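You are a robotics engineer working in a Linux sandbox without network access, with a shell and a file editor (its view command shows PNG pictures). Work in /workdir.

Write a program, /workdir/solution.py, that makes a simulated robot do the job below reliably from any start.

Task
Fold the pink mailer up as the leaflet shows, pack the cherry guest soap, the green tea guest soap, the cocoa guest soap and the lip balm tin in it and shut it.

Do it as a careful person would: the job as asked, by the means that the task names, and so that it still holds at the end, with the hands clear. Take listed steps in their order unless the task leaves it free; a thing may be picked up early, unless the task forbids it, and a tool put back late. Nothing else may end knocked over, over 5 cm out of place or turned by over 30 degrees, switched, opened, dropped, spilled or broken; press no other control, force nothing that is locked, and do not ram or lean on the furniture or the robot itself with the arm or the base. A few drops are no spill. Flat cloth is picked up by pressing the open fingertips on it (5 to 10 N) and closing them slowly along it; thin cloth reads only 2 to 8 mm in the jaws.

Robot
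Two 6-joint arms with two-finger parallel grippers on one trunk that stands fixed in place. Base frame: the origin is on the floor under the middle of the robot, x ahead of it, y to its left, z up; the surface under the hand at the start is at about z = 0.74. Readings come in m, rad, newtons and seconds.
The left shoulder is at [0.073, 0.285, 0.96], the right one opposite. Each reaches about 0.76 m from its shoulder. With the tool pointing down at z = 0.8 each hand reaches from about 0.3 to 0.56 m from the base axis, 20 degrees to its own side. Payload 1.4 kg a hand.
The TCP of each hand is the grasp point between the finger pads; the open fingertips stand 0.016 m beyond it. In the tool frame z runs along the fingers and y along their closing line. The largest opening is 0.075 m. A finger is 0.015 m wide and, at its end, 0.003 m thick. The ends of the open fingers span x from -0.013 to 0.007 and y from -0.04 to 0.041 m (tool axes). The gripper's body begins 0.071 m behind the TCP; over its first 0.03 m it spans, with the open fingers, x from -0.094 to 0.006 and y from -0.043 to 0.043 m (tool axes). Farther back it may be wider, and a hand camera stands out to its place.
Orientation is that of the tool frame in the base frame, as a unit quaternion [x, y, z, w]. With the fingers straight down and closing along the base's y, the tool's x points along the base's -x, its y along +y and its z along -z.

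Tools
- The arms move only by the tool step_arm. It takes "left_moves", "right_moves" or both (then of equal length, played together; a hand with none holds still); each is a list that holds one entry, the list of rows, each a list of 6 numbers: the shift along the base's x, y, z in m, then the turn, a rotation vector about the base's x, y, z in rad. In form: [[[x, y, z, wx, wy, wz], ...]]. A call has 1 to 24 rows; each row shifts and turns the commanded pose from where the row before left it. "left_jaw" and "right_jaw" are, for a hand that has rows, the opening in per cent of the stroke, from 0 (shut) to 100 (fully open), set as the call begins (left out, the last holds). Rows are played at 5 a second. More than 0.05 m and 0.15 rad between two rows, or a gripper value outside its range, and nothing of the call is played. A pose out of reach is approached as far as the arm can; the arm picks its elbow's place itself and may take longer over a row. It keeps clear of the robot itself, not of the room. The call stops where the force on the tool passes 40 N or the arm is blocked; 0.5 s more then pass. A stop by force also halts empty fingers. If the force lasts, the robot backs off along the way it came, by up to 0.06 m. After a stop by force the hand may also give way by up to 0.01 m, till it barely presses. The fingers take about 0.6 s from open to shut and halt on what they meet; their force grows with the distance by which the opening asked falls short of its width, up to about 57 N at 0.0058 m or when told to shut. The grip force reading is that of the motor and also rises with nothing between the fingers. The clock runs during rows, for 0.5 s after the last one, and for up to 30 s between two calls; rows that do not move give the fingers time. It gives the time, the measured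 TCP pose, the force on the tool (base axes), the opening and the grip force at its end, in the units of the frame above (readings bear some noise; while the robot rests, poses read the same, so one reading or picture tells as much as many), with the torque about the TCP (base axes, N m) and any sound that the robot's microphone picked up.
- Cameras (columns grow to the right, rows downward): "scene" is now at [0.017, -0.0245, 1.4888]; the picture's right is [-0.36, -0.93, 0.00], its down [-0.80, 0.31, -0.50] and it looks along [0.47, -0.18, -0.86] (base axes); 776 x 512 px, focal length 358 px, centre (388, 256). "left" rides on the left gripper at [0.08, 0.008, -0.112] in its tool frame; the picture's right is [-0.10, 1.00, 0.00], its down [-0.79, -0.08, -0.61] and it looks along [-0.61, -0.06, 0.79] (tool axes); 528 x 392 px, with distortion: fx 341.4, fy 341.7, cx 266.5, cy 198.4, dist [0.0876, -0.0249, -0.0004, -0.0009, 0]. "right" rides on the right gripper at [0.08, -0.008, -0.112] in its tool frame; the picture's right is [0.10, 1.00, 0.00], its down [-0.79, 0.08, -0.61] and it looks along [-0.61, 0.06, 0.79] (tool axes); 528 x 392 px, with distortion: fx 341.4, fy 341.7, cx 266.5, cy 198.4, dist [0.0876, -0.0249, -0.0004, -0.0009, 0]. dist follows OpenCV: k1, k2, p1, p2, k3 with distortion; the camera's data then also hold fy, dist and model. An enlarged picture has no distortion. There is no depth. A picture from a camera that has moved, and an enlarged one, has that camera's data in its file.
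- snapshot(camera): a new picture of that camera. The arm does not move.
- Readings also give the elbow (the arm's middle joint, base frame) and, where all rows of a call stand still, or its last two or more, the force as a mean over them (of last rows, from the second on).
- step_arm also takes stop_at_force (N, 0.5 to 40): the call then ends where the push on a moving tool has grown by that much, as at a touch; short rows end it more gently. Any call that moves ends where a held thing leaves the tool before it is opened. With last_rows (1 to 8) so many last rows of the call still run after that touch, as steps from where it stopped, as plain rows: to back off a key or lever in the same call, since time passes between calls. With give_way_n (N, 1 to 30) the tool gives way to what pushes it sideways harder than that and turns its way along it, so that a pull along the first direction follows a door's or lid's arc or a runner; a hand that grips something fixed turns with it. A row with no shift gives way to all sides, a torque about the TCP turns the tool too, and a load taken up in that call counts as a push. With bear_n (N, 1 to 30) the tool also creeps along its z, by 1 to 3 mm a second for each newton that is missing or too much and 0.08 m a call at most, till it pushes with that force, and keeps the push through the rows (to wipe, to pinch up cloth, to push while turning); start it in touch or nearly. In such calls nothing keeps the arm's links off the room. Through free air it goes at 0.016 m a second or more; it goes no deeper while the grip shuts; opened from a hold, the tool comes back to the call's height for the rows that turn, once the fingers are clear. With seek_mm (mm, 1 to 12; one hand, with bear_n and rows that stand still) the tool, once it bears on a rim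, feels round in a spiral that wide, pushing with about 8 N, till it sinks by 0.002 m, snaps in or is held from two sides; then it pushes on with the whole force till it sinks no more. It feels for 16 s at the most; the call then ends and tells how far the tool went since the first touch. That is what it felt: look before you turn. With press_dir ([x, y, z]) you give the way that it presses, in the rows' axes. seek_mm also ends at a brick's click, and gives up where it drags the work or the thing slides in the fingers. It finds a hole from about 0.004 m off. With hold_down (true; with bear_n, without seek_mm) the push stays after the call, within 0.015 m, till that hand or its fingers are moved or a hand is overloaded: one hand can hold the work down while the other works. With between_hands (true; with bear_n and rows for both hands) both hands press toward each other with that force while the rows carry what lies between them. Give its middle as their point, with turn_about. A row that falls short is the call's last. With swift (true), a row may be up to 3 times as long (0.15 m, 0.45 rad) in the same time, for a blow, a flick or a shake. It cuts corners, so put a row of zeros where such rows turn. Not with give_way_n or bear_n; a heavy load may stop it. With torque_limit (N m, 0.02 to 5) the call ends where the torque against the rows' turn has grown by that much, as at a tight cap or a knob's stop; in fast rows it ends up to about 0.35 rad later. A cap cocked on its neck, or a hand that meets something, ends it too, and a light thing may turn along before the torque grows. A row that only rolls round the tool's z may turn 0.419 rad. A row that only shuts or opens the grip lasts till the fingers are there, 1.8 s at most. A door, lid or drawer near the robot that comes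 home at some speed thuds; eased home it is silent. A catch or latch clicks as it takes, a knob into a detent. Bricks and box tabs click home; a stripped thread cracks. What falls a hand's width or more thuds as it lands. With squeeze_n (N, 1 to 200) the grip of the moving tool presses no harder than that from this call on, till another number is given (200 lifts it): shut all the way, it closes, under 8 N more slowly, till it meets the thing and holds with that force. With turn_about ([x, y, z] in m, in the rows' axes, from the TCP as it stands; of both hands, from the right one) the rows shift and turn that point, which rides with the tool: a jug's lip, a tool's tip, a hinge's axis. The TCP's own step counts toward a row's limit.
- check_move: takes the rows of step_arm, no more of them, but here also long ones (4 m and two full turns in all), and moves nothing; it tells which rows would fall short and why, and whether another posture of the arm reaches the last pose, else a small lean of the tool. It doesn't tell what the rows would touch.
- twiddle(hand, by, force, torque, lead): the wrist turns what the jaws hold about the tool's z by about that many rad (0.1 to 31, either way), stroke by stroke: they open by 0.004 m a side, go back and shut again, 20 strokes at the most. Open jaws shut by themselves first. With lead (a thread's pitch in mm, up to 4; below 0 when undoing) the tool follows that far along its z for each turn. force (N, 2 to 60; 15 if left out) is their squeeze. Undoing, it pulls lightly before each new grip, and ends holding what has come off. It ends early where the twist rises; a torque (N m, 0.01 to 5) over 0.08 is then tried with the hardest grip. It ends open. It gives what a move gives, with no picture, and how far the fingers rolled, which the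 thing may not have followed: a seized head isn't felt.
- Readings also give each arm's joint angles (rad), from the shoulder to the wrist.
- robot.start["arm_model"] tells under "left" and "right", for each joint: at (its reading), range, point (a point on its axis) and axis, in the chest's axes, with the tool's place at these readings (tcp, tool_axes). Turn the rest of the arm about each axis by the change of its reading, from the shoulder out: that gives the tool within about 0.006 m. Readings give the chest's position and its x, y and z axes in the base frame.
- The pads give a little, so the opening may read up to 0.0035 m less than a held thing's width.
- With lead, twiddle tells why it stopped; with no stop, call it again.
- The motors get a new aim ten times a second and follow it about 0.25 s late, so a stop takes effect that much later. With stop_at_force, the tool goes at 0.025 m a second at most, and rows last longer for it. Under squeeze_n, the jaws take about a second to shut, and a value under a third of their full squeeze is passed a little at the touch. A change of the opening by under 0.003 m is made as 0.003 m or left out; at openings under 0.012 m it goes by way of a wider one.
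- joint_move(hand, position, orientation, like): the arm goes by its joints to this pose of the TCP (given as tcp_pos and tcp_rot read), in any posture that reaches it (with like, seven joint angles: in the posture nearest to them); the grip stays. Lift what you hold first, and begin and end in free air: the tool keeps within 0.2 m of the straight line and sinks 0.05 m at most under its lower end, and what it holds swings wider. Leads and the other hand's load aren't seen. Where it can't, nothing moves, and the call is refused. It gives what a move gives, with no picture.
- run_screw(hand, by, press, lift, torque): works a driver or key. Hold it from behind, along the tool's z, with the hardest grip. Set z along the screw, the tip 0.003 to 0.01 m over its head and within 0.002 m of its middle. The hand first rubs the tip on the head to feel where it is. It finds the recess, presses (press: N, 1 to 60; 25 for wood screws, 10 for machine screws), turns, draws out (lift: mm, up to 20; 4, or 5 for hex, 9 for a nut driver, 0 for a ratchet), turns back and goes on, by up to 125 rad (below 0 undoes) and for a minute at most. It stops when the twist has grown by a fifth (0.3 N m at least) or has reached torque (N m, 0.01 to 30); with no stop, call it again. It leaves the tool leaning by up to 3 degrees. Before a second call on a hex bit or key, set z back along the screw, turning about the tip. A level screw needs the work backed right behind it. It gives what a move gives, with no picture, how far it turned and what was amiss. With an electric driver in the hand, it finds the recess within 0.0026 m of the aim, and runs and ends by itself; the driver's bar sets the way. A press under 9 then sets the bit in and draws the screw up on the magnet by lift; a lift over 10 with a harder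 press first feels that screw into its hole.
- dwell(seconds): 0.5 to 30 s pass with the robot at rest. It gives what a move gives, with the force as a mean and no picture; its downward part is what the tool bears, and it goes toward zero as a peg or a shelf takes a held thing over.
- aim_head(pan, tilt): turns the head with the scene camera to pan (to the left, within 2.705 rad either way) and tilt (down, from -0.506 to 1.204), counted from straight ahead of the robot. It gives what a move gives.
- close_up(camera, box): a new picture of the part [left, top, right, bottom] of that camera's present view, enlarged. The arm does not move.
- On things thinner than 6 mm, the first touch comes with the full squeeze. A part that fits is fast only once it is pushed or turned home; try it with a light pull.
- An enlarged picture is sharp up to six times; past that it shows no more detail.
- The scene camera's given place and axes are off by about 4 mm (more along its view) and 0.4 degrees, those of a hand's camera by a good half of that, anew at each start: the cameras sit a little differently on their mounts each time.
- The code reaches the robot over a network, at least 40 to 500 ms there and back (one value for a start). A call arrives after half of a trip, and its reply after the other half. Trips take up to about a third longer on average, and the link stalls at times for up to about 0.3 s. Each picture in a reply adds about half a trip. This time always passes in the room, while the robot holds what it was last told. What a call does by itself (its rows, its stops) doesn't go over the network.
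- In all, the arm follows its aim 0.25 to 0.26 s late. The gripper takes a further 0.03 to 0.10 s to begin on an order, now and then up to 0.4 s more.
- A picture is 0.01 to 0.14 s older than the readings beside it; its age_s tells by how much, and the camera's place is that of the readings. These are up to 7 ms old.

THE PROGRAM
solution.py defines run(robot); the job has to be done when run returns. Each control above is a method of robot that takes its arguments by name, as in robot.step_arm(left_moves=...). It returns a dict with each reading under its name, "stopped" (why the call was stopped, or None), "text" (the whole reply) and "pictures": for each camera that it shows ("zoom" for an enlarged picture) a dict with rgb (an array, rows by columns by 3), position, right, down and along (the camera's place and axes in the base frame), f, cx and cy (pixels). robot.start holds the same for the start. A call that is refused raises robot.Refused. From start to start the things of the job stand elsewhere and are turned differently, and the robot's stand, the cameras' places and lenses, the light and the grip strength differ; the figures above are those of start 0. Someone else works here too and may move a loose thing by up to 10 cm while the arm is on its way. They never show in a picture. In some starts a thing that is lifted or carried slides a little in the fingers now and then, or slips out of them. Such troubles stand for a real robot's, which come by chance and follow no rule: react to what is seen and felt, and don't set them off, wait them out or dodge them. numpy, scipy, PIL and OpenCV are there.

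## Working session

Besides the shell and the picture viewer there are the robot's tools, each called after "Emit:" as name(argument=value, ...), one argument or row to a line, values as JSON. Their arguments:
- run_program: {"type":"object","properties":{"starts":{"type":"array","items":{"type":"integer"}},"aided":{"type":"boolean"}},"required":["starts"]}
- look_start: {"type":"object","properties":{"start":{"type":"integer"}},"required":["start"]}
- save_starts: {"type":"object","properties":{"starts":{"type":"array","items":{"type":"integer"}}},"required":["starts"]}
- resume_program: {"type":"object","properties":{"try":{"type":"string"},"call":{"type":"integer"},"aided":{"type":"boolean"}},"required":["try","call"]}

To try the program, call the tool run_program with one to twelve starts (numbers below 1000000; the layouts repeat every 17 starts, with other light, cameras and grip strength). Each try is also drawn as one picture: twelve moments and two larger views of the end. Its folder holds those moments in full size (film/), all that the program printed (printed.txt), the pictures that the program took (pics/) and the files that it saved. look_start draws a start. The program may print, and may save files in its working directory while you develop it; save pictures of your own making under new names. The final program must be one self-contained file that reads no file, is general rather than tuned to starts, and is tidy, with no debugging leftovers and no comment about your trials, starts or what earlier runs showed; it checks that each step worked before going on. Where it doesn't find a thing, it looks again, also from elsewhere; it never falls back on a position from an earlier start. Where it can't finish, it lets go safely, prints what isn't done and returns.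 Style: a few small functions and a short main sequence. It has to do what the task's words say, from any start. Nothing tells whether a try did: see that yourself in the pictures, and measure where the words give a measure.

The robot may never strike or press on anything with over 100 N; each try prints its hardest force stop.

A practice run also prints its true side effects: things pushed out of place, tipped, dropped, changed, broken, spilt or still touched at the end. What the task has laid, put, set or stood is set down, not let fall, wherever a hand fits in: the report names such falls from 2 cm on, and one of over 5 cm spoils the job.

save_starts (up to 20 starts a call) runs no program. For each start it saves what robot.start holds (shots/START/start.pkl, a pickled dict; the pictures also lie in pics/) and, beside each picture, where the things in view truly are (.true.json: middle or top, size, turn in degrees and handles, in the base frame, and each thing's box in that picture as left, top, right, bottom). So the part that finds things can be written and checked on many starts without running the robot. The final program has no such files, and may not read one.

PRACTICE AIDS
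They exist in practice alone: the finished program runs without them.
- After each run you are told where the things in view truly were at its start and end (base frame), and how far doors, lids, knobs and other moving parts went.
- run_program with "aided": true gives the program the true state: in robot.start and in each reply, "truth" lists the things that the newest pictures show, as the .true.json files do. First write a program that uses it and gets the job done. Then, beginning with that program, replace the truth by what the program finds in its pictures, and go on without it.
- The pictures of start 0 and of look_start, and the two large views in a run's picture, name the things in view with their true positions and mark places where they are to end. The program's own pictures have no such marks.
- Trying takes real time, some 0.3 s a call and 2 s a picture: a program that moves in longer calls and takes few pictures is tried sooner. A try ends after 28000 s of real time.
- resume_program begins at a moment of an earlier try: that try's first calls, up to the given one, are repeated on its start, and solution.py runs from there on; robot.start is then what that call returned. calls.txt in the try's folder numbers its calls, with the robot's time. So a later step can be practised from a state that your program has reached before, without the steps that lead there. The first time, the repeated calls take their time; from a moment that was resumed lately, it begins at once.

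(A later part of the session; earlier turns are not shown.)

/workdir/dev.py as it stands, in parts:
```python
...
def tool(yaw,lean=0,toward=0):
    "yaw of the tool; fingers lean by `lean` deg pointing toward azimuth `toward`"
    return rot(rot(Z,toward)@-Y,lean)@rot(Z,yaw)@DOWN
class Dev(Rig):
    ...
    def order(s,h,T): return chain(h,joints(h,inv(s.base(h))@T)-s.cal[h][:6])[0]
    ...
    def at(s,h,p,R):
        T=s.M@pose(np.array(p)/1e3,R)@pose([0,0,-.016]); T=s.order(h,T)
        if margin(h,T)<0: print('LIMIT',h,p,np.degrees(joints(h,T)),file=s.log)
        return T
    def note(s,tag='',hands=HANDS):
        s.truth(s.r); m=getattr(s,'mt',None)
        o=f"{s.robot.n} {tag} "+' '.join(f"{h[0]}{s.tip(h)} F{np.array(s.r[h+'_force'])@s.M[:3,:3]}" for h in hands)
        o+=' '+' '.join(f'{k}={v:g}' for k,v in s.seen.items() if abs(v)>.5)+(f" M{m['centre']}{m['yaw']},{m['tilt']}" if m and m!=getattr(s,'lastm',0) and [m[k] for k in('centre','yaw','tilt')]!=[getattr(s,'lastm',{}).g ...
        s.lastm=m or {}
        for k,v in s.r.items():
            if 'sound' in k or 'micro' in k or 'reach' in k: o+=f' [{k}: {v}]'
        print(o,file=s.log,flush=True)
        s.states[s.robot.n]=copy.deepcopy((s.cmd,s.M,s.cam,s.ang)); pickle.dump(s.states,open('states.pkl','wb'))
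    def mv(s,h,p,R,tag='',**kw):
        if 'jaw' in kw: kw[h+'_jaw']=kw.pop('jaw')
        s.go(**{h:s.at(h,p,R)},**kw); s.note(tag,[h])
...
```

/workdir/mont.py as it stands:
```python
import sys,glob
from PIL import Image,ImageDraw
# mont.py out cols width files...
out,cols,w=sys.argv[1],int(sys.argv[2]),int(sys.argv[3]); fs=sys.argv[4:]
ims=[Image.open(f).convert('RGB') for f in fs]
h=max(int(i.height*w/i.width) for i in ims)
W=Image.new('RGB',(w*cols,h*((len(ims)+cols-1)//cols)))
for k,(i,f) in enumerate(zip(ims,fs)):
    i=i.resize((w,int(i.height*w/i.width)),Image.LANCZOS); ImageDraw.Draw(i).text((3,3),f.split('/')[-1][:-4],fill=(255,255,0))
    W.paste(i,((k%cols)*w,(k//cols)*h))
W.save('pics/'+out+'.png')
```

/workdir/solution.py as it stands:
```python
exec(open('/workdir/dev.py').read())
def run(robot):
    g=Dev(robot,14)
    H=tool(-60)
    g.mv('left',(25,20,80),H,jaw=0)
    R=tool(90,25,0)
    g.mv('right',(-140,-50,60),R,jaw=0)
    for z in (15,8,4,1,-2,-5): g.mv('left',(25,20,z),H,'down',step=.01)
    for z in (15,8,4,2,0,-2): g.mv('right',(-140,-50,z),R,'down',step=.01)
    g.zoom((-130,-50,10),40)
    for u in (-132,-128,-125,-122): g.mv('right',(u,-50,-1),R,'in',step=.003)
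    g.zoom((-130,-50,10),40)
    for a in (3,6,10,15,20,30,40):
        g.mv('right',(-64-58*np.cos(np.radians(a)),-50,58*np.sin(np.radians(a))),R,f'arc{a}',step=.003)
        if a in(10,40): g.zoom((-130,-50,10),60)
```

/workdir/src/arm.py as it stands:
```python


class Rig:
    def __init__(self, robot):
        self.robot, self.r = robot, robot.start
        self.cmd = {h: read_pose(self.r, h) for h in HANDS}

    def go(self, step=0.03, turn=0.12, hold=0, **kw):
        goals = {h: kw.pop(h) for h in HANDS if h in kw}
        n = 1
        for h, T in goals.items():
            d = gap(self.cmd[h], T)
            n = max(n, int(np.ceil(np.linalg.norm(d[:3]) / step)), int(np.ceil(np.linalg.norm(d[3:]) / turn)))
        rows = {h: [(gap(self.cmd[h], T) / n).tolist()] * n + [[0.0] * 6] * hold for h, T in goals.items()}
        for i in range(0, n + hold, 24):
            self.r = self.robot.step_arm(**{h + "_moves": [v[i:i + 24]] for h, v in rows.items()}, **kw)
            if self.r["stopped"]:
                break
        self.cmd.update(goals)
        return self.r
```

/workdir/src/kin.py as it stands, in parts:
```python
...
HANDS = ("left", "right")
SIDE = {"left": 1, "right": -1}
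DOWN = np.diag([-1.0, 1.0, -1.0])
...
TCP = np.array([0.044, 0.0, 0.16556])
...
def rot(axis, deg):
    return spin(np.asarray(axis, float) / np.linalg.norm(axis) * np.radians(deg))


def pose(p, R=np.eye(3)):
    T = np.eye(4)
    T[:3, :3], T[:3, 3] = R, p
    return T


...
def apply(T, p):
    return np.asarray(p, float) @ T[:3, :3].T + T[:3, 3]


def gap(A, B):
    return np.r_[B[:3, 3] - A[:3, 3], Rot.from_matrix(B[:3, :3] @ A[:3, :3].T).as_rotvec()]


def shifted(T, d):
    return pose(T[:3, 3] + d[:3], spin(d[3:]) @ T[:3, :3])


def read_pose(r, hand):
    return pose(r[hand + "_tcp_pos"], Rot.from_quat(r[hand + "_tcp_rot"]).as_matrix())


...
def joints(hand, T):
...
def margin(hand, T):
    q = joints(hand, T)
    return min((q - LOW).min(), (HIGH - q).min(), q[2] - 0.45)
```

Emit:
run_program(
  starts=[14],
  aided=true,
)

```text
start 14: the program ran to its end; ended at 32 s after 29 calls; force stops 2, the hardest at 48 N; side effects: none; picture: runs/006_start14/film.png
truly, at the start (base frame, m): pink mailer middle [0.412, -0.109, 0.741], turned -109.0 degrees; cherry guest soap middle [0.509, 0.232, 0.757], turned 64.0 degrees; pink mailer inside top [0.416, -0.11, 0.743], turned -109.0 degrees; green tea guest soap middle [0.419, 0.276, 0.757], turned 64.0 degrees; cocoa guest soap middle [0.371, -0.4, 0.757], turned -90.0 degrees; lip balm tin middle [0.471, -0.4, 0.757], turned -90.0 degrees; pink mailer right outer wall middle [0.367, -0.236, 0.741], turned to 0.0 degrees (shut 90.0, open 0.0); pink mailer right wall top middle [0.356, -0.269, 0.741], turned to 0.0 degrees (shut 90.0, open 0.0); pink mailer right inner wall middle [0.344, -0.302, 0.741], turned to 0.0 degrees (shut 90.0, open 0.0); pink mailer right back ear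 middle [0.458, -0.261, 0.741], turned to 0.0 degrees (shut 90.0, open 0.0); pink mailer right front ear middle [0.28, -0.199, 0.741], turned to -0.0 degrees (shut 90.0, open 0.0); sample board middle [0.421, -0.4, 0.744], turned -90.0 degrees; pink mailer back wall middle [0.502, -0.14, 0.741], turned to -0.0 degrees (shut 90.0, open 0.0); pink mailer front wall middle [0.322, -0.077, 0.741], turned to 0.0 degrees (shut 90.0, open 0.0); pink mailer right lid wing middle [0.554, -0.281, 0.741], turned to 0.0 degrees (shut 90.0, open 0.0); pink mailer left front ear middle [0.365, 0.044, 0.741], turned to -0.0 degrees (shut 90.0, open 0.0)
truly, at the end (base frame, m): pink mailer middle [0.41, -0.107, 0.742], turned -109.0 degrees; cherry guest soap middle [0.509, 0.232, 0.757], turned 64.0 degrees; pink mailer inside top [0.414, -0.108, 0.743], turned -109.0 degrees; green tea guest soap middle [0.419, 0.276, 0.757], turned 64.0 degrees; cocoa guest soap middle [0.371, -0.4, 0.757], turned -90.0 degrees; lip balm tin middle [0.471, -0.4, 0.757], turned -90.0 degrees; pink mailer left front ear middle [0.364, 0.046, 0.742], turned to 0.1 degrees (shut 90.0, open 0.0); pink mailer right outer wall middle [0.365, -0.234, 0.742], turned to -0.0 degrees (shut 90.0, open 0.0); pink mailer right wall top middle [0.354, -0.267, 0.742], turned to -0.0 degrees (shut 90.0, open 0.0); pink mailer front wall middle [0.32, -0.075, 0.742], turned to -0.2 degrees (shut 90.0, open 0.0); pink mailer right front ear middle [0.278, -0.197, 0.742], turned to 0.0 degrees (shut 90.0, open 0.0); pink mailer right inner wall middle [0.342, -0.299, 0.742], turned to -0.0 degrees (shut 90.0, open 0.0); pink mailer right back ear middle [0.456, -0.259, 0.742], turned to 0.0 degrees (shut 90.0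, open 0.0); pink mailer left outer wall middle [0.455, 0.021, 0.742], turned to -0.0 degrees (shut 90.0, open 0.0); pink mailer left wall top middle [0.466, 0.054, 0.742], turned to 0.0 degrees (shut 90.0, open 0.0); pink mailer left inner wall middle [0.477, 0.086, 0.742], turned to -0.0 degrees (shut 90.0, open 0.0)
truly, parts that move: pink mailer right outer wall turns from 90 (shut) to 0 (open) degrees: 0 at the start, 0 to 0 on the way, -0 at the end; pink mailer right wall top turns from 90 (shut) to 0 (open) degrees: 0 at the start, 0 to 0 on the way, -0 at the end; pink mailer right inner wall turns from 90 (shut) to 0 (open) degrees: 0 at the start, 0 to 0 on the way, -0 at the end; pink mailer right back ear turns from 90 (shut) to 0 (open) degrees: 0 at the start, 0 to 0 on the way, 0 at the end; pink mailer right front ear turns from 90 (shut) to 0 (open) degrees: -0 at the start, -0 to -0 on the way, 0 at the end; pink mailer back wall turns from 90 (shut) to 0 (open) degrees: -0 at the start, -0 to -0 on the way, 0 at the end; pink mailer front wall turns from 90 (shut) to 0 (open) degrees: 0 at the start, -0.2 to 0 on the way, -0.2 at the end; pink mailer right lid wing turns from 90 (shut) to 0 (open) degrees: 0 at the start, 0 to 0 on the way, 0 at the end
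```

```bash
cd /workdir; cat > last.sh <<'E'
d=$(ls -d runs/* | sort | tail -1); echo $d; cat $d/log.txt; f=$(ls $d/pics/*.png | grep -v /000_); [ -n "$f" ] && python3 mont.py m ${1:-2} ${2:-600} $f
E
sh last.sh
```

```text
runs/006_start14
1  l[-138.   104.3   -0.7] F[ 4.1 -2.5  3.7]  M[0.41, -0.107, 0.742]-109.0,0 STOP stopped in row 15 (left hand): the force on the tool passed its limit at 46 N (the readings are from after the stop); the commanded pose is now the measured one
2  r[ -42.3 -111.3  145.7] F[4.3 2.1 1.1]  [right hand out of reach, approached as far as the arm can: row 4 (row 4: the arm would meet the other arm; short by 0.004 m and 0.017 rad)]
3 down l[-139.8  103.6   -1.7] F[-3.8  2.   6.5]  STOP stopped in row 20 (left hand): the force on the tool passed its limit at 48 N (the readings are from after the stop); the commanded pose is now the measured one
4 down l[-142.9  105.6   -0.7] F[ 0.8 -1.8  1.6] 
5 down l[-151.8  109.5   -0.6] F[ 4.6 -2.6 -0.3] 
6 down l[-159.9  113.9   -0.5] F[ 4.8 -1.9 -0.9] 
7 down l[-167.8  119.2   -1. ] F[ 3.1 -2.2 -1.7] 
8 down l[-176.   124.    -0.8] F[ 3.3 -3.2 -3.4] 
9 down r[ -41.1 -108.7  104.2] F[-0.6 -0.6  1.9] 
10 down r[ -41.1 -108.7   97.3] F[-0.2  0.2  2.5] 
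11 down r[ -41.8 -109.4   93.4] F[-0.4 -0.4  1.8] 
12 down r[ -41.3 -108.9   91.7] F[-1.  -0.2  1.7] 
13 down r[ -41.  -108.8   89.7] F[-1.1 -1.8  1.1] 
14 down r[ -40.8 -108.5   89. ] F[-0.3  0.4  1.8] 
16 in r[ -37.7 -111.2   86.1] F[-3.8 -2.7  0. ] 
17 in r[ -34.9 -110.9   85. ] F[-2.3  0.3  0.3] 
18 in r[ -32.6 -111.3   85. ] F[-3.2 -2.6 -0.4] 
19 in r[ -28.2 -111.6   85.9] F[-3.4 -2.5  0.3] 
21 arc3 r[ -28.2 -111.8   87.4] F[-2.8 -2.6 -2.2] 
22 arc6 r[ -28.1 -111.3   89.3] F[-2.3 -1.5 -0.7] 
23 arc10 r[ -27.4 -111.    92. ] F[ 0.8  1.9 -1.7] 
25 arc15 r[ -28.  -112.3   94.3] F[-0.1  1.2 -2.8] 
26 arc20 r[ -25.4 -111.6   98.5] F[-1.1  0.5 -2.6] 
27 arc30 r[ -20.6 -111.2  107.5] F[-1.4 -0.6 -1.9] 
28 arc40 r[ -14.8 -111.1  117.1] F[-1.5 -0.2 -3.5] 
```

View /workdir/pics/m.png

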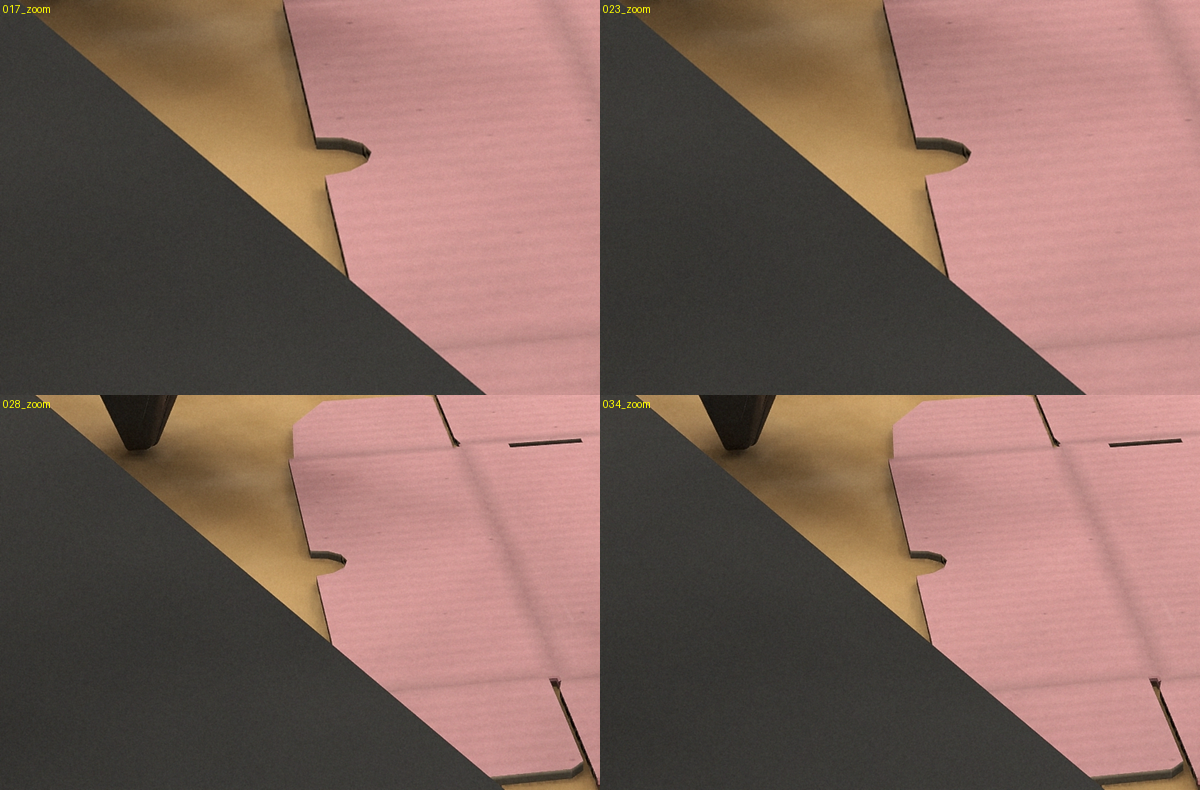

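```bash
cd /workdir
python3 - <<'E'
s=open('dev.py').read()
s=s.replace("""T=s.M@pose(np.array(p)/1e3,R)@pose([0,0,-.016]); T=s.order(h,T)
        if margin(h,T)<0: print('LIMIT',h,p,np.degrees(joints(h,T)),file=s.log)
        return T""","""T=s.M@pose(np.array(p)/1e3,R)@pose([0,0,-.016])
        if margin(h,T)<-.03: raise Exception(f'LIMIT {h} {p} {np.degrees(joints(h,T))}')
        return s.order(h,T)""")
s=s.replace("""        s.lastm=m or {}
""","""        s.lastm=m or {}
        for h in HANDS:
            if s.r['stopped'] or any(k.startswith(h+' hand out') for k in s.r):
                if h in hands: s.cmd[h]=read_pose(s.r,h)
""")
s=s.replace("""STOP {s.r['stopped']}\"""","""STOP {s.r['stopped'][:110]}\"""")
open('dev.py','w').write(s)
E
sed -i 's/H=tool(-60)/H=tool(-10,30,-10)/; s/g.mv(.left.,(25,20,80),H,jaw=0)/g.mv("right",(0,-200,150),tool(60));g.mv("left",(25,40,80),H,jaw=0)/; s/(25,20,z)/(25,40,z)/' solution.py
python3 - <<'E'
exec(open('dev.py').read())
M=pose([.412,-.109,.74],rot(Z,-19))
for h,p,R in (('left',(25,40,0),tool(-10,30,-10)),('left',(25,40,0),tool(-30,25,-30)),('left',(25,40,0),tool(-90,35,-60)),('right',(-140,-50,0),tool(90,25,0))):
    T=M@pose(np.array(p)/1e3,R)@pose([0,0,-.016]); print(np.degrees(joints(h,T)),margin(h,T))
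E
```

```text
[45.9 55.4 78.1 17.6  8.4 14.8] 0.912936109908939
[44.  58.8 69.7 26.5 -2.1 -4.6] 0.7666769546536685
[ 41.5  52.3  86.7  12.  -20.5 -62.2] 0.9734922313942926
[ 60.4  29.4 131.1  14.6  24.5 -11.6] 0.7651880393120658
```

Emit:
run_program(
  starts=[14],
  aided=true,
)

```text
start 14: the program ran to its end; ended at 39 s after 41 calls; force stops 0; side effects: none; picture: runs/007_start14/film.png
truly, at the start (base frame, m): pink mailer middle [0.412, -0.109, 0.741], turned -109.0 degrees; cherry guest soap middle [0.509, 0.232, 0.757], turned 64.0 degrees; pink mailer inside top [0.416, -0.11, 0.743], turned -109.0 degrees; green tea guest soap middle [0.419, 0.276, 0.757], turned 64.0 degrees; cocoa guest soap middle [0.371, -0.4, 0.757], turned -90.0 degrees; lip balm tin middle [0.471, -0.4, 0.757], turned -90.0 degrees; pink mailer right outer wall middle [0.367, -0.236, 0.741], turned to 0.0 degrees (shut 90.0, open 0.0); pink mailer right wall top middle [0.356, -0.269, 0.741], turned to 0.0 degrees (shut 90.0, open 0.0); pink mailer right inner wall middle [0.344, -0.302, 0.741], turned to 0.0 degrees (shut 90.0, open 0.0); pink mailer right back ear middle [0.458, -0.261, 0.741], turned to 0.0 degrees (shut 90.0, open 0.0); pink mailer right front ear middle [0.28, -0.199, 0.741], turned to -0.0 degrees (shut 90.0, open 0.0); sample board middle [0.421, -0.4, 0.744], turned -90.0 degrees; pink mailer back wall middle [0.502, -0.14, 0.741], turned to -0.0 degrees (shut 90.0, open 0.0); pink mailer front wall middle [0.322, -0.077, 0.741], turned to 0.0 degrees (shut 90.0, open 0.0); pink mailer right lid wing middle [0.554, -0.281, 0.741], turned to 0.0 degrees (shut 90.0, open 0.0); pink mailer left front ear middle [0.365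, 0.044, 0.741], turned to -0.0 degrees (shut 90.0, open 0.0)
truly, at the end (base frame, m): pink mailer middle [0.412, -0.109, 0.741], turned -109.0 degrees; cherry guest soap middle [0.509, 0.232, 0.757], turned 64.0 degrees; pink mailer inside top [0.416, -0.11, 0.743], turned -109.0 degrees; green tea guest soap middle [0.419, 0.276, 0.757], turned 64.0 degrees; cocoa guest soap middle [0.371, -0.4, 0.757], turned -90.0 degrees; lip balm tin middle [0.471, -0.4, 0.757], turned -90.0 degrees; pink mailer right front ear middle [0.28, -0.199, 0.741], turned to -0.0 degrees (shut 90.0, open 0.0); pink mailer back wall middle [0.502, -0.14, 0.741], turned to -0.0 degrees (shut 90.0, open 0.0); pink mailer left outer wall middle [0.456, 0.019, 0.741], turned to 0.0 degrees (shut 90.0, open 0.0); pink mailer right outer wall middle [0.367, -0.236, 0.741], turned to 0.0 degrees (shut 90.0, open 0.0); pink mailer right wall top middle [0.356, -0.269, 0.741], turned to 0.0 degrees (shut 90.0, open 0.0); pink mailer front wall middle [0.322, -0.077, 0.741], turned to 0.0 degrees (shut 90.0, open 0.0); pink mailer left back ear middle [0.543, -0.019, 0.741], turned to 0.0 degrees (shut 90.0, open 0.0); pink mailer left wall top middle [0.468, 0.051, 0.741], turned to 0.0 degrees (shut 90.0, open 0.0); pink mailer right inner wall middle [0.344, -0.302, 0.741], turned to 0.0 degrees (shut 90.0, open 0.0); pink mailer left front ear middle [0.365, 0.044, 0.741], turned to -0.0 degrees (shut 90.0, open 0.0)
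truly, parts that move: pink mailer right outer wall turns from 90 (shut) to 0 (open) degrees: 0 at the start, 0 to 0 on the way, 0 at the end; pink mailer right wall top turns from 90 (shut) to 0 (open) degrees: 0 at the start, 0 to 0 on the way, 0 at the end; pink mailer right inner wall turns from 90 (shut) to 0 (open) degrees: 0 at the start, 0 to 0 on the way, 0 at the end; pink mailer right back ear turns from 90 (shut) to 0 (open) degrees: 0 at the start, 0 to 0 on the way, 0 at the end; pink mailer right front ear turns from 90 (shut) to 0 (open) degrees: -0 at the start, -0 to -0 on the way, -0 at the end; pink mailer back wall turns from 90 (shut) to 0 (open) degrees: -0 at the start, -0 to -0 on the way, -0 at the end; pink mailer front wall turns from 90 (shut) to 0 (open) degrees: 0 at the start, 0 to 0 on the way, 0 at the end; pink mailer right lid wing turns from 90 (shut) to 0 (open) degrees: 0 at the start, 0 to 0 on the way, 0 at the end
```

```bash
cd /workdir; sh last.sh
```

```text
runs/007_start14
1  r[  -1.3 -200.4  148.2] F[3.4 1.6 1.2]  M[0.412, -0.109, 0.741]-109.0,0
2  l[20.6 42.1 84.5] F[-4.7  2.8  0.6] 
3  r[ -73.  -122.3  104.8] F[1.9 1.8 0.6]  [right hand out of reach, approached as far as the arm can: row 5 (row 5: the arm would meet the other arm; short by 0.026 m and 0.087 rad)]
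4 down l[21.  42.1 83.1] F[-4.7  3.5  0.2]  [left hand out of reach, approached as far as the arm can: row 1 (row 1: the arm would meet the other arm; short by 0.008 m and 0.0 rad)]
5 down l[21.  42.  83.2] F[-3.9  2.   0.8]  [left hand out of reach, approached as far as the arm can: row 1 (row 1: the arm would meet the other arm; short by 0.01 m and 0.0 rad)]
6 down l[21.1 42.  83.2] F[-3.9  2.2  0.2]  [left hand out of reach, approached as far as the arm can: row 1 (row 1: the arm would meet the other arm; short by 0.01 m and 0.0 rad)]
7 down l[21.1 41.9 83.2] F[-4.5  3.1  1.1]  [left hand out of reach, approached as far as the arm can: row 1 (row 1: the arm would meet the other arm; short by 0.01 m and 0.0 rad)]
8 down l[22.  41.5 83.5] F[-3.9  1.9  1.4]  [left hand out of reach, approached as far as the arm can: row 1 (row 1: the arm would meet the other arm; short by 0.008 m and 0.0 rad)]
9 down l[22.1 41.8 83.1] F[-3.5  1.2 -0.5]  [left hand out of reach, approached as far as the arm can: row 1 (row 1: the arm would meet the other arm; short by 0.01 m and 0.0 rad)]
10 down r[ -73.2 -122.5  104.5] F[2.  1.9 0.3]  [right hand out of reach, approached as far as the arm can: row 1 (row 1: the arm would meet the other arm; short by 0.009 m and 0.017 rad)]
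11 down r[ -73.3 -122.5  104.5] F[0.8 0.9 0.2]  [right hand out of reach, approached as far as the arm can: row 1 (row 1: the arm would meet the other arm; short by 0.009 m and 0.017 rad)]
12 down r[ -73.3 -122.6  104.6] F[1.2 1.2 0.4]  [right hand out of reach, approached as far as the arm can: row 1 (row 1: the arm would meet the other arm; short by 0.01 m and 0.017 rad)]
13 down r[ -73.3 -122.7  104.6] F[1.5 1.6 1.5]  [right hand out of reach, approached as far as the arm can: row 1 (row 1: the arm would meet the other arm; short by 0.009 m and 0.017 rad)]
14 down r[ -73.4 -122.7  104.6] F[1.4 1.4 0.4]  [right hand out of reach, approached as far as the arm can: row 1 (row 1: the arm would meet the other arm; short by 0.009 m and 0.017 rad)]
15 down r[ -73.4 -122.7  104.6] F[1.7 0.9 0. ]  [right hand out of reach, approached as far as the arm can: row 1 (row 1: the arm would meet the other arm; short by 0.011 m and 0.017 rad)]
18 in r[ -73.4 -123.   104.5] F[1.8 1.2 1.2]  [right hand out of reach, approached as far as the arm can: row 2 (row 2: the arm would meet the other arm; short by 0.003 m and 0.0 rad)]
20 in r[ -73.5 -123.   104.5] F[1.4 1.  0.6]  [right hand out of reach, approached as far as the arm can: row 1 (row 1: the arm would meet the other arm; short by 0.003 m and 0.0 rad)]
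22 in r[ -73.5 -123.   104.4] F[1.8 1.5 1. ]  [right hand out of reach, approached as far as the arm can: row 1 (row 1: the arm would meet the other arm; short by 0.003 m and 0.0 rad)]
24 in r[ -73.5 -123.2  104.4] F[0.9 0.3 0.5]  [right hand out of reach, approached as far as the arm can: row 4 (row 4: the arm would meet the other arm; short by 0.003 m and 0.0 rad)]
27 arc3 r[ -73.6 -123.2  104.4] F[1.1 0.7 0.7]  [right hand out of reach, approached as far as the arm can: row 1 (row 1: the arm would meet the other arm; short by 0.003 m and 0.0 rad)]
29 arc6 r[ -73.6 -123.3  104.3] F[ 1.4  1.  -0.2]  [right hand out of reach, approached as far as the arm can: row 1 (row 1: the arm would meet the other arm; short by 0.003 m and 0.0 rad)]
31 arc10 r[ -73.7 -123.3  104.3] F[ 1.4  0.9 -0.4]  [right hand out of reach, approached as far as the arm can: row 2 (row 2: the arm would meet the other arm; short by 0.003 m and 0.0 rad)]
34 arc15 r[ -73.7 -123.3  104.3] F[1.2 1.6 1.1]  [right hand out of reach, approached as far as the arm can: row 1 (row 1: the arm would meet the other arm; short by 0.003 m and 0.0 rad)]
36 arc20 r[ -73.7 -123.5  104.1] F[0.4 0.4 0.7]  [right hand out of reach, approached as far as the arm can: row 3 (row 3: the arm would meet the other arm; short by 0.003 m and 0.0 rad)]
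38 arc30 r[ -73.7 -123.5  104.1] F[1.1 0.7 0.7]  [right hand out of reach, approached as far as the arm can: row 3 (row 3: the arm would meet the other arm; short by 0.003 m and 0.017 rad)]
40 arc40 r[ -73.6 -123.7  104.1] F[0.9 0.7 1. ]  [right hand out of reach, approached as far as the arm can: row 1 (row 1: the arm would meet the other arm; short by 0.003 m and 0.017 rad)]
```

View /workdir/pics/m.png

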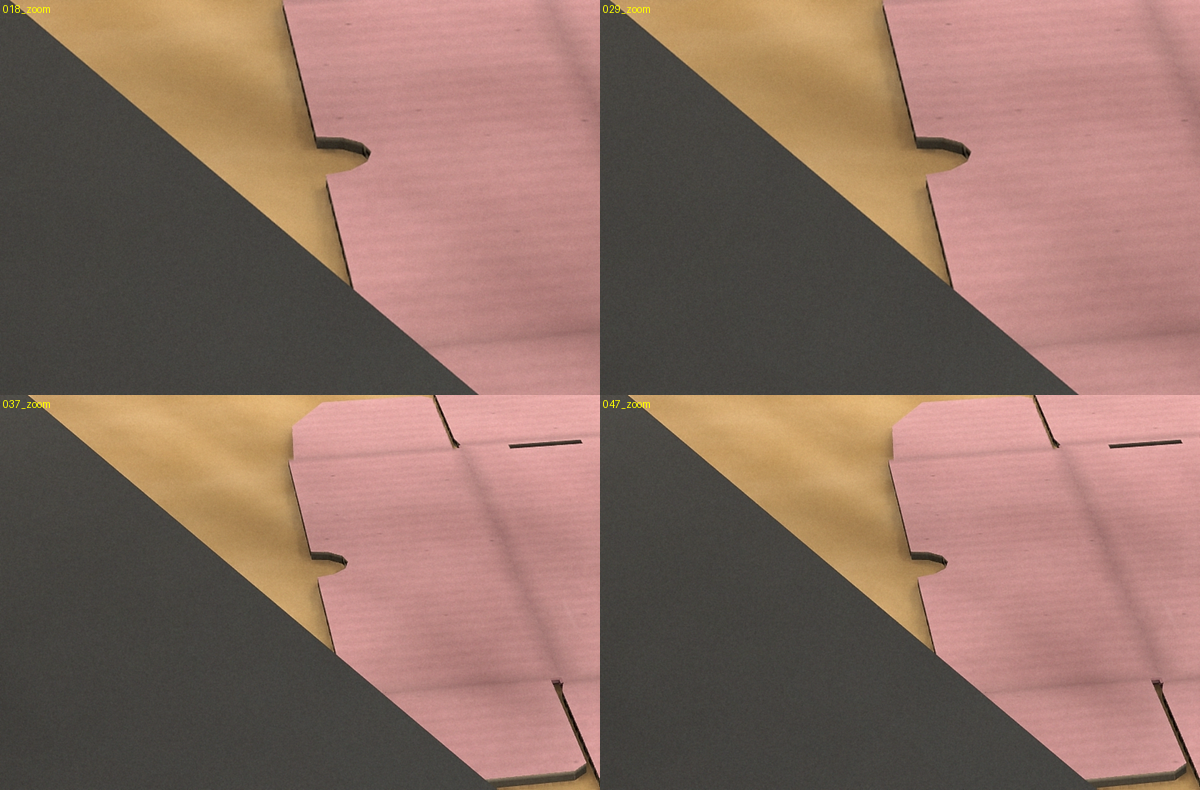

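```bash
cd /workdir; python3 - <<'E'
s=open('dev.py').read()
s=s.replace("""pickle.dump(s.states,open('states.pkl','wb'))
""","""pickle.dump(s.states,open('states.pkl','wb'))
        if any('hand out' in k for k in s.r): raise Exception('out of reach')
""")
open('dev.py','w').write(s)
E
cat > solution.py <<'E'
exec(open('/workdir/dev.py').read())
import time
def run(robot):
    g=Dev(robot,14)
    g.go(left=pose([.35,.1,.85],DOWN),right=pose([.35,-.35,.85],DOWN),left_jaw=0,right_jaw=0)
    for kw in (dict(right_moves=[[[0,.45,0,0,0,0]]]),dict(right_moves=[[[0,.1,0,0,0,0]]*5]),dict(right_moves=[[[0,.1,0,0,0,0]]*5],left_moves=[[[0,.03,0,0,0,0]]*5]),dict(right_moves=[[[0,.01,0,0,0,0]]]),dict(right_moves=[[[-.25,0.1,0,0,0,0]]])):
        r=robot.check_move(**kw); print(r['text'],list(r),file=g.log)
    g.log.flush()
E
```

```text
(no output)
```

Emit:
resume_program(
  try="runs/007_start14",
  call=1,
)

```text
start 14: the program crashed; ended at 2 s after 0 calls; force stops 0; side effects: none; picture: runs/008_start14/film.png
truly, at the start (base frame, m): pink mailer middle [0.412, -0.109, 0.741], turned -109.0 degrees; cherry guest soap middle [0.509, 0.232, 0.757], turned 64.0 degrees; pink mailer inside top [0.416, -0.11, 0.743], turned -109.0 degrees; green tea guest soap middle [0.419, 0.276, 0.757], turned 64.0 degrees; cocoa guest soap middle [0.371, -0.4, 0.757], turned -90.0 degrees; lip balm tin middle [0.471, -0.4, 0.757], turned -90.0 degrees; pink mailer right outer wall middle [0.367, -0.236, 0.741], turned to 0.0 degrees (shut 90.0, open 0.0); pink mailer right wall top middle [0.356, -0.269, 0.741], turned to 0.0 degrees (shut 90.0, open 0.0); pink mailer right inner wall middle [0.344, -0.302, 0.741], turned to 0.0 degrees (shut 90.0,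 open 0.0); pink mailer right back ear middle [0.458, -0.261, 0.741], turned to 0.0 degrees (shut 90.0, open 0.0); pink mailer right front ear middle [0.28, -0.199, 0.741], turned to -0.0 degrees (shut 90.0, open 0.0); sample board middle [0.421, -0.4, 0.744], turned -90.0 degrees; pink mailer back wall middle [0.502, -0.14, 0.741], turned to -0.0 degrees (shut 90.0, open 0.0); pink mailer front wall middle [0.322, -0.077, 0.741], turned to 0.0 degrees (shut 90.0, open 0.0); pink mailer right lid wing middle [0.554, -0.281, 0.741], turned to 0.0 degrees (shut 90.0, open 0.0); pink mailer left front ear middle [0.365, 0.044, 0.741], turned to -0.0 degrees (shut 90.0, open 0.0)
truly, at the end (base frame, m): pink mailer middle [0.412, -0.109, 0.741], turned -109.0 degrees; cherry guest soap middle [0.509, 0.232, 0.757], turned 64.0 degrees; pink mailer inside top [0.416, -0.11, 0.743], turned -109.0 degrees; green tea guest soap middle [0.419, 0.276, 0.757], turned 64.0 degrees; cocoa guest soap middle [0.371, -0.4, 0.757], turned -90.0 degrees; lip balm tin middle [0.471, -0.4, 0.757], turned -90.0 degrees; pink mailer right inner wall middle [0.344, -0.302, 0.741], turned to 0.0 degrees (shut 90.0, open 0.0); pink mailer right wall top middle [0.356, -0.269, 0.741], turned to 0.0 degrees (shut 90.0, open 0.0); pink mailer right outer wall middle [0.367, -0.236, 0.741], turned to 0.0 degrees (shut 90.0, open 0.0); pink mailer right front ear middle [0.28, -0.199, 0.741], turned to -0.0 degrees (shut 90.0, open 0.0); pink mailer right back ear middle [0.458, -0.261, 0.741], turned to 0.0 degrees (shut 90.0, open 0.0); sample board middle [0.421, -0.4, 0.744], turned -90.0 degrees; pink mailer right lid wing middle [0.554, -0.281, 0.741], turned to 0.0 degrees (shut 90.0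, open 0.0); pink mailer front wall middle [0.322, -0.077, 0.741], turned to 0.0 degrees (shut 90.0, open 0.0); pink mailer back wall middle [0.502, -0.14, 0.741], turned to -0.0 degrees (shut 90.0, open 0.0); pink mailer left front ear middle [0.365, 0.044, 0.741], turned to -0.0 degrees (shut 90.0, open 0.0)
truly, parts that move: pink mailer right outer wall turns from 90 (shut) to 0 (open) degrees: 0 at the start, 0 to 0 on the way, 0 at the end; pink mailer right wall top turns from 90 (shut) to 0 (open) degrees: 0 at the start, 0 to 0 on the way, 0 at the end; pink mailer right inner wall turns from 90 (shut) to 0 (open) degrees: 0 at the start, 0 to 0 on the way, 0 at the end; pink mailer right back ear turns from 90 (shut) to 0 (open) degrees: 0 at the start, 0 to 0 on the way, 0 at the end; pink mailer right front ear turns from 90 (shut) to 0 (open) degrees: -0 at the start, -0 to -0 on the way, -0 at the end; pink mailer back wall turns from 90 (shut) to 0 (open) degrees: -0 at the start, -0 to -0 on the way, -0 at the end; pink mailer front wall turns from 90 (shut) to 0 (open) degrees: 0 at the start, 0 to 0 on the way, 0 at the end; pink mailer right lid wing turns from 90 (shut) to 0 (open) degrees: 0 at the start, 0 to 0 on the way, 0 at the end
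Traceback (most recent call last):
  File "solution.py", line 4, in run
    g=Dev(robot,14)
  File "<string>", line 22, in __init__
KeyError: 'scene'
```

```bash
cd /workdir; sh last.sh; cat runs/008*/calls.txt
```

```text
runs/008_start14
1 2.0 s step_armls: cannot access 'runs/008_start14/pics/*.png': No such file or directory
```

```bash
cd /workdir; sed -i "s/Dev(robot,14)/Dev(robot,14,('007_start14',1))/" solution.py; sed -i 's/f=$(ls $d\/pics\/\*.png | /f=$(ls $d\/pics\/*.png 2>\/dev\/null | /' last.sh
```

```text
(no output)
```

Emit:
resume_program(
  try="runs/007_start14",
  call=1,
)

```text
start 14: the program ran to its end; ended at 5 s after 6 calls; force stops 0; side effects: none; picture: runs/009_start14/film.png
truly, at the start (base frame, m): pink mailer middle [0.412, -0.109, 0.741], turned -109.0 degrees; cherry guest soap middle [0.509, 0.232, 0.757], turned 64.0 degrees; pink mailer inside top [0.416, -0.11, 0.743], turned -109.0 degrees; green tea guest soap middle [0.419, 0.276, 0.757], turned 64.0 degrees; cocoa guest soap middle [0.371, -0.4, 0.757], turned -90.0 degrees; lip balm tin middle [0.471, -0.4, 0.757], turned -90.0 degrees; pink mailer right outer wall middle [0.367, -0.236, 0.741], turned to 0.0 degrees (shut 90.0, open 0.0); pink mailer right wall top middle [0.356, -0.269, 0.741], turned to 0.0 degrees (shut 90.0, open 0.0); pink mailer right inner wall middle [0.344, -0.302, 0.741], turned to 0.0 degrees (shut 90.0, open 0.0); pink mailer right back ear middle [0.458, -0.261, 0.741], turned to 0.0 degrees (shut 90.0, open 0.0); pink mailer right front ear middle [0.28, -0.199, 0.741], turned to -0.0 degrees (shut 90.0, open 0.0); sample board middle [0.421, -0.4, 0.744], turned -90.0 degrees; pink mailer back wall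 middle [0.502, -0.14, 0.741], turned to -0.0 degrees (shut 90.0, open 0.0); pink mailer front wall middle [0.322, -0.077, 0.741], turned to 0.0 degrees (shut 90.0, open 0.0); pink mailer right lid wing middle [0.554, -0.281, 0.741], turned to 0.0 degrees (shut 90.0, open 0.0); pink mailer left front ear middle [0.365, 0.044, 0.741], turned to -0.0 degrees (shut 90.0, open 0.0)
truly, at the end (base frame, m): pink mailer middle [0.412, -0.109, 0.741], turned -109.0 degrees; cherry guest soap middle [0.509, 0.232, 0.757], turned 64.0 degrees; pink mailer inside top [0.416, -0.11, 0.743], turned -109.0 degrees; green tea guest soap middle [0.419, 0.276, 0.757], turned 64.0 degrees; cocoa guest soap middle [0.371, -0.4, 0.757], turned -90.0 degrees; lip balm tin middle [0.471, -0.4, 0.757], turned -90.0 degrees; pink mailer right inner wall middle [0.344, -0.302, 0.741], turned to 0.0 degrees (shut 90.0, open 0.0); pink mailer left front ear middle [0.365, 0.044, 0.741], turned to -0.0 degrees (shut 90.0, open 0.0); pink mailer right wall top middle [0.356, -0.269, 0.741], turned to 0.0 degrees (shut 90.0, open 0.0); sample board middle [0.421, -0.4, 0.744], turned -90.0 degrees; pink mailer right outer wall middle [0.367, -0.236, 0.741], turned to 0.0 degrees (shut 90.0, open 0.0); pink mailer left wall top middle [0.468, 0.051, 0.741], turned to 0.0 degrees (shut 90.0, open 0.0); pink mailer left inner wall middle [0.479, 0.084, 0.741], turned to 0.0 degrees (shut 90.0, open 0.0); pink mailer left outer wall middle [0.456, 0.019, 0.741], turned to 0.0 degrees (shut 90.0, open 0.0); pink mailer right back ear middle [0.458, -0.261, 0.741], turned to 0.0 degrees (shut 90.0, open 0.0); pink mailer right front ear middle [0.28, -0.199, 0.741], turned to -0.0 degrees (shut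 90.0, open 0.0)
truly, parts that move: pink mailer right outer wall turns from 90 (shut) to 0 (open) degrees: 0 at the start, 0 to 0 on the way, 0 at the end; pink mailer right wall top turns from 90 (shut) to 0 (open) degrees: 0 at the start, 0 to 0 on the way, 0 at the end; pink mailer right inner wall turns from 90 (shut) to 0 (open) degrees: 0 at the start, 0 to 0 on the way, 0 at the end; pink mailer right back ear turns from 90 (shut) to 0 (open) degrees: 0 at the start, 0 to 0 on the way, 0 at the end; pink mailer right front ear turns from 90 (shut) to 0 (open) degrees: -0 at the start, -0 to -0 on the way, -0 at the end; pink mailer back wall turns from 90 (shut) to 0 (open) degrees: -0 at the start, -0 to -0 on the way, -0 at the end; pink mailer front wall turns from 90 (shut) to 0 (open) degrees: 0 at the start, 0 to 0 on the way, 0 at the end; pink mailer right lid wing turns from 90 (shut) to 0 (open) degrees: 0 at the start, 0 to 0 on the way, 0 at the end
```

```bash
cd /workdir; sh last.sh; cat runs/009*/calls.txt
```

```text
runs/009_start14
right hand would fall short: row 1 (row 1: the arm would meet the other arm; short by 0.148 m and 0.0 rad; no clear posture reaches the last pose from here) ['stopped', 'text', 'right hand would fall short', 'pictures']
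right hand would fall short: row 4, 5 (row 4: the arm would meet the other arm; short by 0.098 m and 0.0 rad; no clear posture reaches the last pose from here) ['stopped', 'text', 'right hand would fall short', 'pictures']
right hand would fall short: row 5 (row 5: joint 4 at its end (1 is at the shoulder); short by 0.051 m and 0.0 rad; no clear posture reaches the last pose from here) ['stopped', 'text', 'right hand would fall short', 'pictures']
every row is in reach ['stopped', 'text', 'every row is in reach', 'pictures']
right hand would fall short: row 1 (row 1: the arm would meet the robot's body; short by 0.138 m and 0.0 rad; no clear posture reaches the last pose from here) ['stopped', 'text', 'right hand would fall short', 'pictures']
1 2.0 s step_arm
2 4.0 s step_arm
3 4.2 s check_move
4 4.3 s check_move
5 4.4 s check_move
6 4.5 s check_move
7 4.6 s check_move
```

```bash
cd /workdir; cat > solution.py <<'E'
exec(open('/workdir/dev.py').read())
import re
def run(robot):
    g=Dev(robot,14,('007_start14',1)); rng=np.random.default_rng(3); out=[]
    def rnd(h,lo,hi):
        while 1:
            R=tool(rng.uniform(-170,170),rng.uniform(0,55),rng.uniform(-180,180)); T=pose(rng.uniform(lo,hi),R)
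            if margin(h,T)>.1 and apply(T,[.08,0,-.112])[0]>.2 and apply(T,-TCP)[0]>.17: return T
    def clear(h,A,B): return all(margin(h,shifted(A,gap(A,B)*s))>.03 and apply(shifted(A,gap(A,B)*s),[.08,0,-.112])[0]>.19 for s in np.linspace(0,1,10))
    home={h:pose([.36,.42*SIDE[h],.92],DOWN) for h in HANDS}
    for h,o in (HANDS,HANDS[::-1]):
        g.go(**home,left_jaw=0,right_jaw=0); s=SIDE[h]
        for i in range(22):
            while 1:
                A=rnd(h,[.28,-.08,.82],[.48,.08,.87])
                if clear(h,g.cmd[h],A): break
            jaw=100*(i%3==2)
            g.go(**{h:A,o:home[o],h+'_jaw':jaw,o+'_jaw':jaw},step=.045,turn=.14)
            if any('hand out' in k for k in g.r) or g.r['stopped']: g.cmd={k:read_pose(g.r,k) for k in HANDS}; continue
            n=0
            for k in range(400):
                E=rnd(o,A[:3,3]-[.15,.08,.06],A[:3,3]+[.15,.08,.12]); B=E.copy(); B[1,3]=-s*.36; B[0,3]=rng.uniform(.3,.45)
                if not(clear(o,home[o],B) and clear(o,B,E)): continue
                t=robot.check_move(**{o+'_moves':[[gap(home[o],B).tolist(),gap(B,E).tolist()]]})['text']
                out.append((h,read_pose(g.r,h),A,jaw,B,E,t)); n+=1
                if n==18: break
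    g.go(**home)
    body=[]
    for k in range(150):
        h=HANDS[k%2]; s=SIDE[h]
        while 1:
            B=rnd(h,[.33,min(0,s*.3),.76],[.4,max(0,s*.3),.9]); E=B.copy(); E[0,3]-=.2
            if clear(h,home[h],B): break
        body.append((h,B,E,robot.check_move(**{h+'_moves':[[gap(home[h],B).tolist(),gap(B,E).tolist()]]})['text']))
    pickle.dump((out,body),open('probe.pkl','wb'))
E
```

```text
(no output)
```

Emit:
resume_program(
  try="runs/007_start14",
  call=1,
)

```text
start 14: the program ran to its end; ended at 256 s after 989 calls; force stops 0; side effects: none; picture: runs/010_start14/film.png
truly, at the start (base frame, m): pink mailer middle [0.412, -0.109, 0.741], turned -109.0 degrees; cherry guest soap middle [0.509, 0.232, 0.757], turned 64.0 degrees; pink mailer inside top [0.416, -0.11, 0.743], turned -109.0 degrees; green tea guest soap middle [0.419, 0.276, 0.757], turned 64.0 degrees; cocoa guest soap middle [0.371, -0.4, 0.757], turned -90.0 degrees; lip balm tin middle [0.471, -0.4, 0.757], turned -90.0 degrees; pink mailer right outer wall middle [0.367, -0.236, 0.741], turned to 0.0 degrees (shut 90.0, open 0.0); pink mailer right wall top middle [0.356, -0.269, 0.741], turned to 0.0 degrees (shut 90.0, open 0.0); pink mailer right inner wall middle [0.344, -0.302, 0.741], turned to 0.0 degrees (shut 90.0, open 0.0); pink mailer right back ear middle [0.458, -0.261, 0.741], turned to 0.0 degrees (shut 90.0, open 0.0); pink mailer right front ear middle [0.28, -0.199, 0.741], turned to -0.0 degrees (shut 90.0, open 0.0); sample board middle [0.421, -0.4, 0.744], turned -90.0 degrees; pink mailer back wall middle [0.502, -0.14, 0.741], turned to -0.0 degrees (shut 90.0, open 0.0); pink mailer front wall middle [0.322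, -0.077, 0.741], turned to 0.0 degrees (shut 90.0, open 0.0); pink mailer right lid wing middle [0.554, -0.281, 0.741], turned to 0.0 degrees (shut 90.0, open 0.0); pink mailer left front ear middle [0.365, 0.044, 0.741], turned to -0.0 degrees (shut 90.0, open 0.0)
truly, at the end (base frame, m): pink mailer middle [0.412, -0.109, 0.741], turned -109.0 degrees; cherry guest soap middle [0.509, 0.232, 0.757], turned 64.0 degrees; pink mailer inside top [0.416, -0.11, 0.743], turned -109.0 degrees; green tea guest soap middle [0.419, 0.276, 0.757], turned 64.0 degrees; cocoa guest soap middle [0.371, -0.4, 0.757], turned -90.0 degrees; lip balm tin middle [0.471, -0.4, 0.757], turned -90.0 degrees; sample board middle [0.421, -0.4, 0.744], turned -90.0 degrees; pink mailer right inner wall middle [0.344, -0.302, 0.741], turned to 0.0 degrees (shut 90.0, open 0.0); pink mailer right wall top middle [0.356, -0.269, 0.741], turned to 0.0 degrees (shut 90.0, open 0.0); pink mailer right outer wall middle [0.367, -0.236, 0.741], turned to 0.0 degrees (shut 90.0, open 0.0); order board middle [0.464, 0.254, 0.744], turned 64.0 degrees; pink mailer right back ear middle [0.458, -0.261, 0.741], turned to 0.0 degrees (shut 90.0, open 0.0); pink mailer right front ear middle [0.28, -0.199, 0.741], turned to -0.0 degrees (shut 90.0, open 0.0); pink mailer right lid wing middle [0.554, -0.281, 0.741], turned to 0.0 degrees (shut 90.0, open 0.0); pink mailer back wall middle [0.502, -0.14, 0.741], turned to -0.0 degrees (shut 90.0, open 0.0); pink mailer lid middle [0.591, -0.171, 0.741], turned to 0.0 degrees (shut 90.0, open 0.0)
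truly, parts that move: pink mailer right outer wall turns from 90 (shut) to 0 (open) degrees: 0 at the start, 0 to 0 on the way, 0 at the end; pink mailer right wall top turns from 90 (shut) to 0 (open) degrees: 0 at the start, 0 to 0 on the way, 0 at the end; pink mailer right inner wall turns from 90 (shut) to 0 (open) degrees: 0 at the start, 0 to 0 on the way, 0 at the end; pink mailer right back ear turns from 90 (shut) to 0 (open) degrees: 0 at the start, 0 to 0 on the way, 0 at the end; pink mailer right front ear turns from 90 (shut) to 0 (open) degrees: -0 at the start, -0 to -0 on the way, -0 at the end; pink mailer back wall turns from 90 (shut) to 0 (open) degrees: -0 at the start, -0 to -0 on the way, -0 at the end; pink mailer front wall turns from 90 (shut) to 0 (open) degrees: 0 at the start, 0 to 0 on the way, 0 at the end; pink mailer right lid wing turns from 90 (shut) to 0 (open) degrees: 0 at the start, 0 to 0 on the way, 0 at the end
```

```bash
cd /workdir; python3 - <<'E'
import pickle,re,collections
o,b=pickle.load(open('runs/010_start14/probe.pkl','rb'))
for L in (o,b): print(collections.Counter(re.sub(r'short by.*','',x[-1]).replace('left','').replace('right','') for x in L).most_common(8))
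E
```

```text
[(' hand would fall short: row 2 (row 2: the arm would meet the other arm; ', 583), ('every row is in reach', 209)]
[(" hand would fall short: row 2 (row 2: the arm would meet the robot's body; ", 94), ('every row is in reach', 47), (' hand would fall short: row 2 (row 2: joint 6 at its end (1 is at the shoulder); ', 6), (' hand would fall short: row 2 (row 2: joint 3 at its end (1 is at the shoulder); ', 3)]
```

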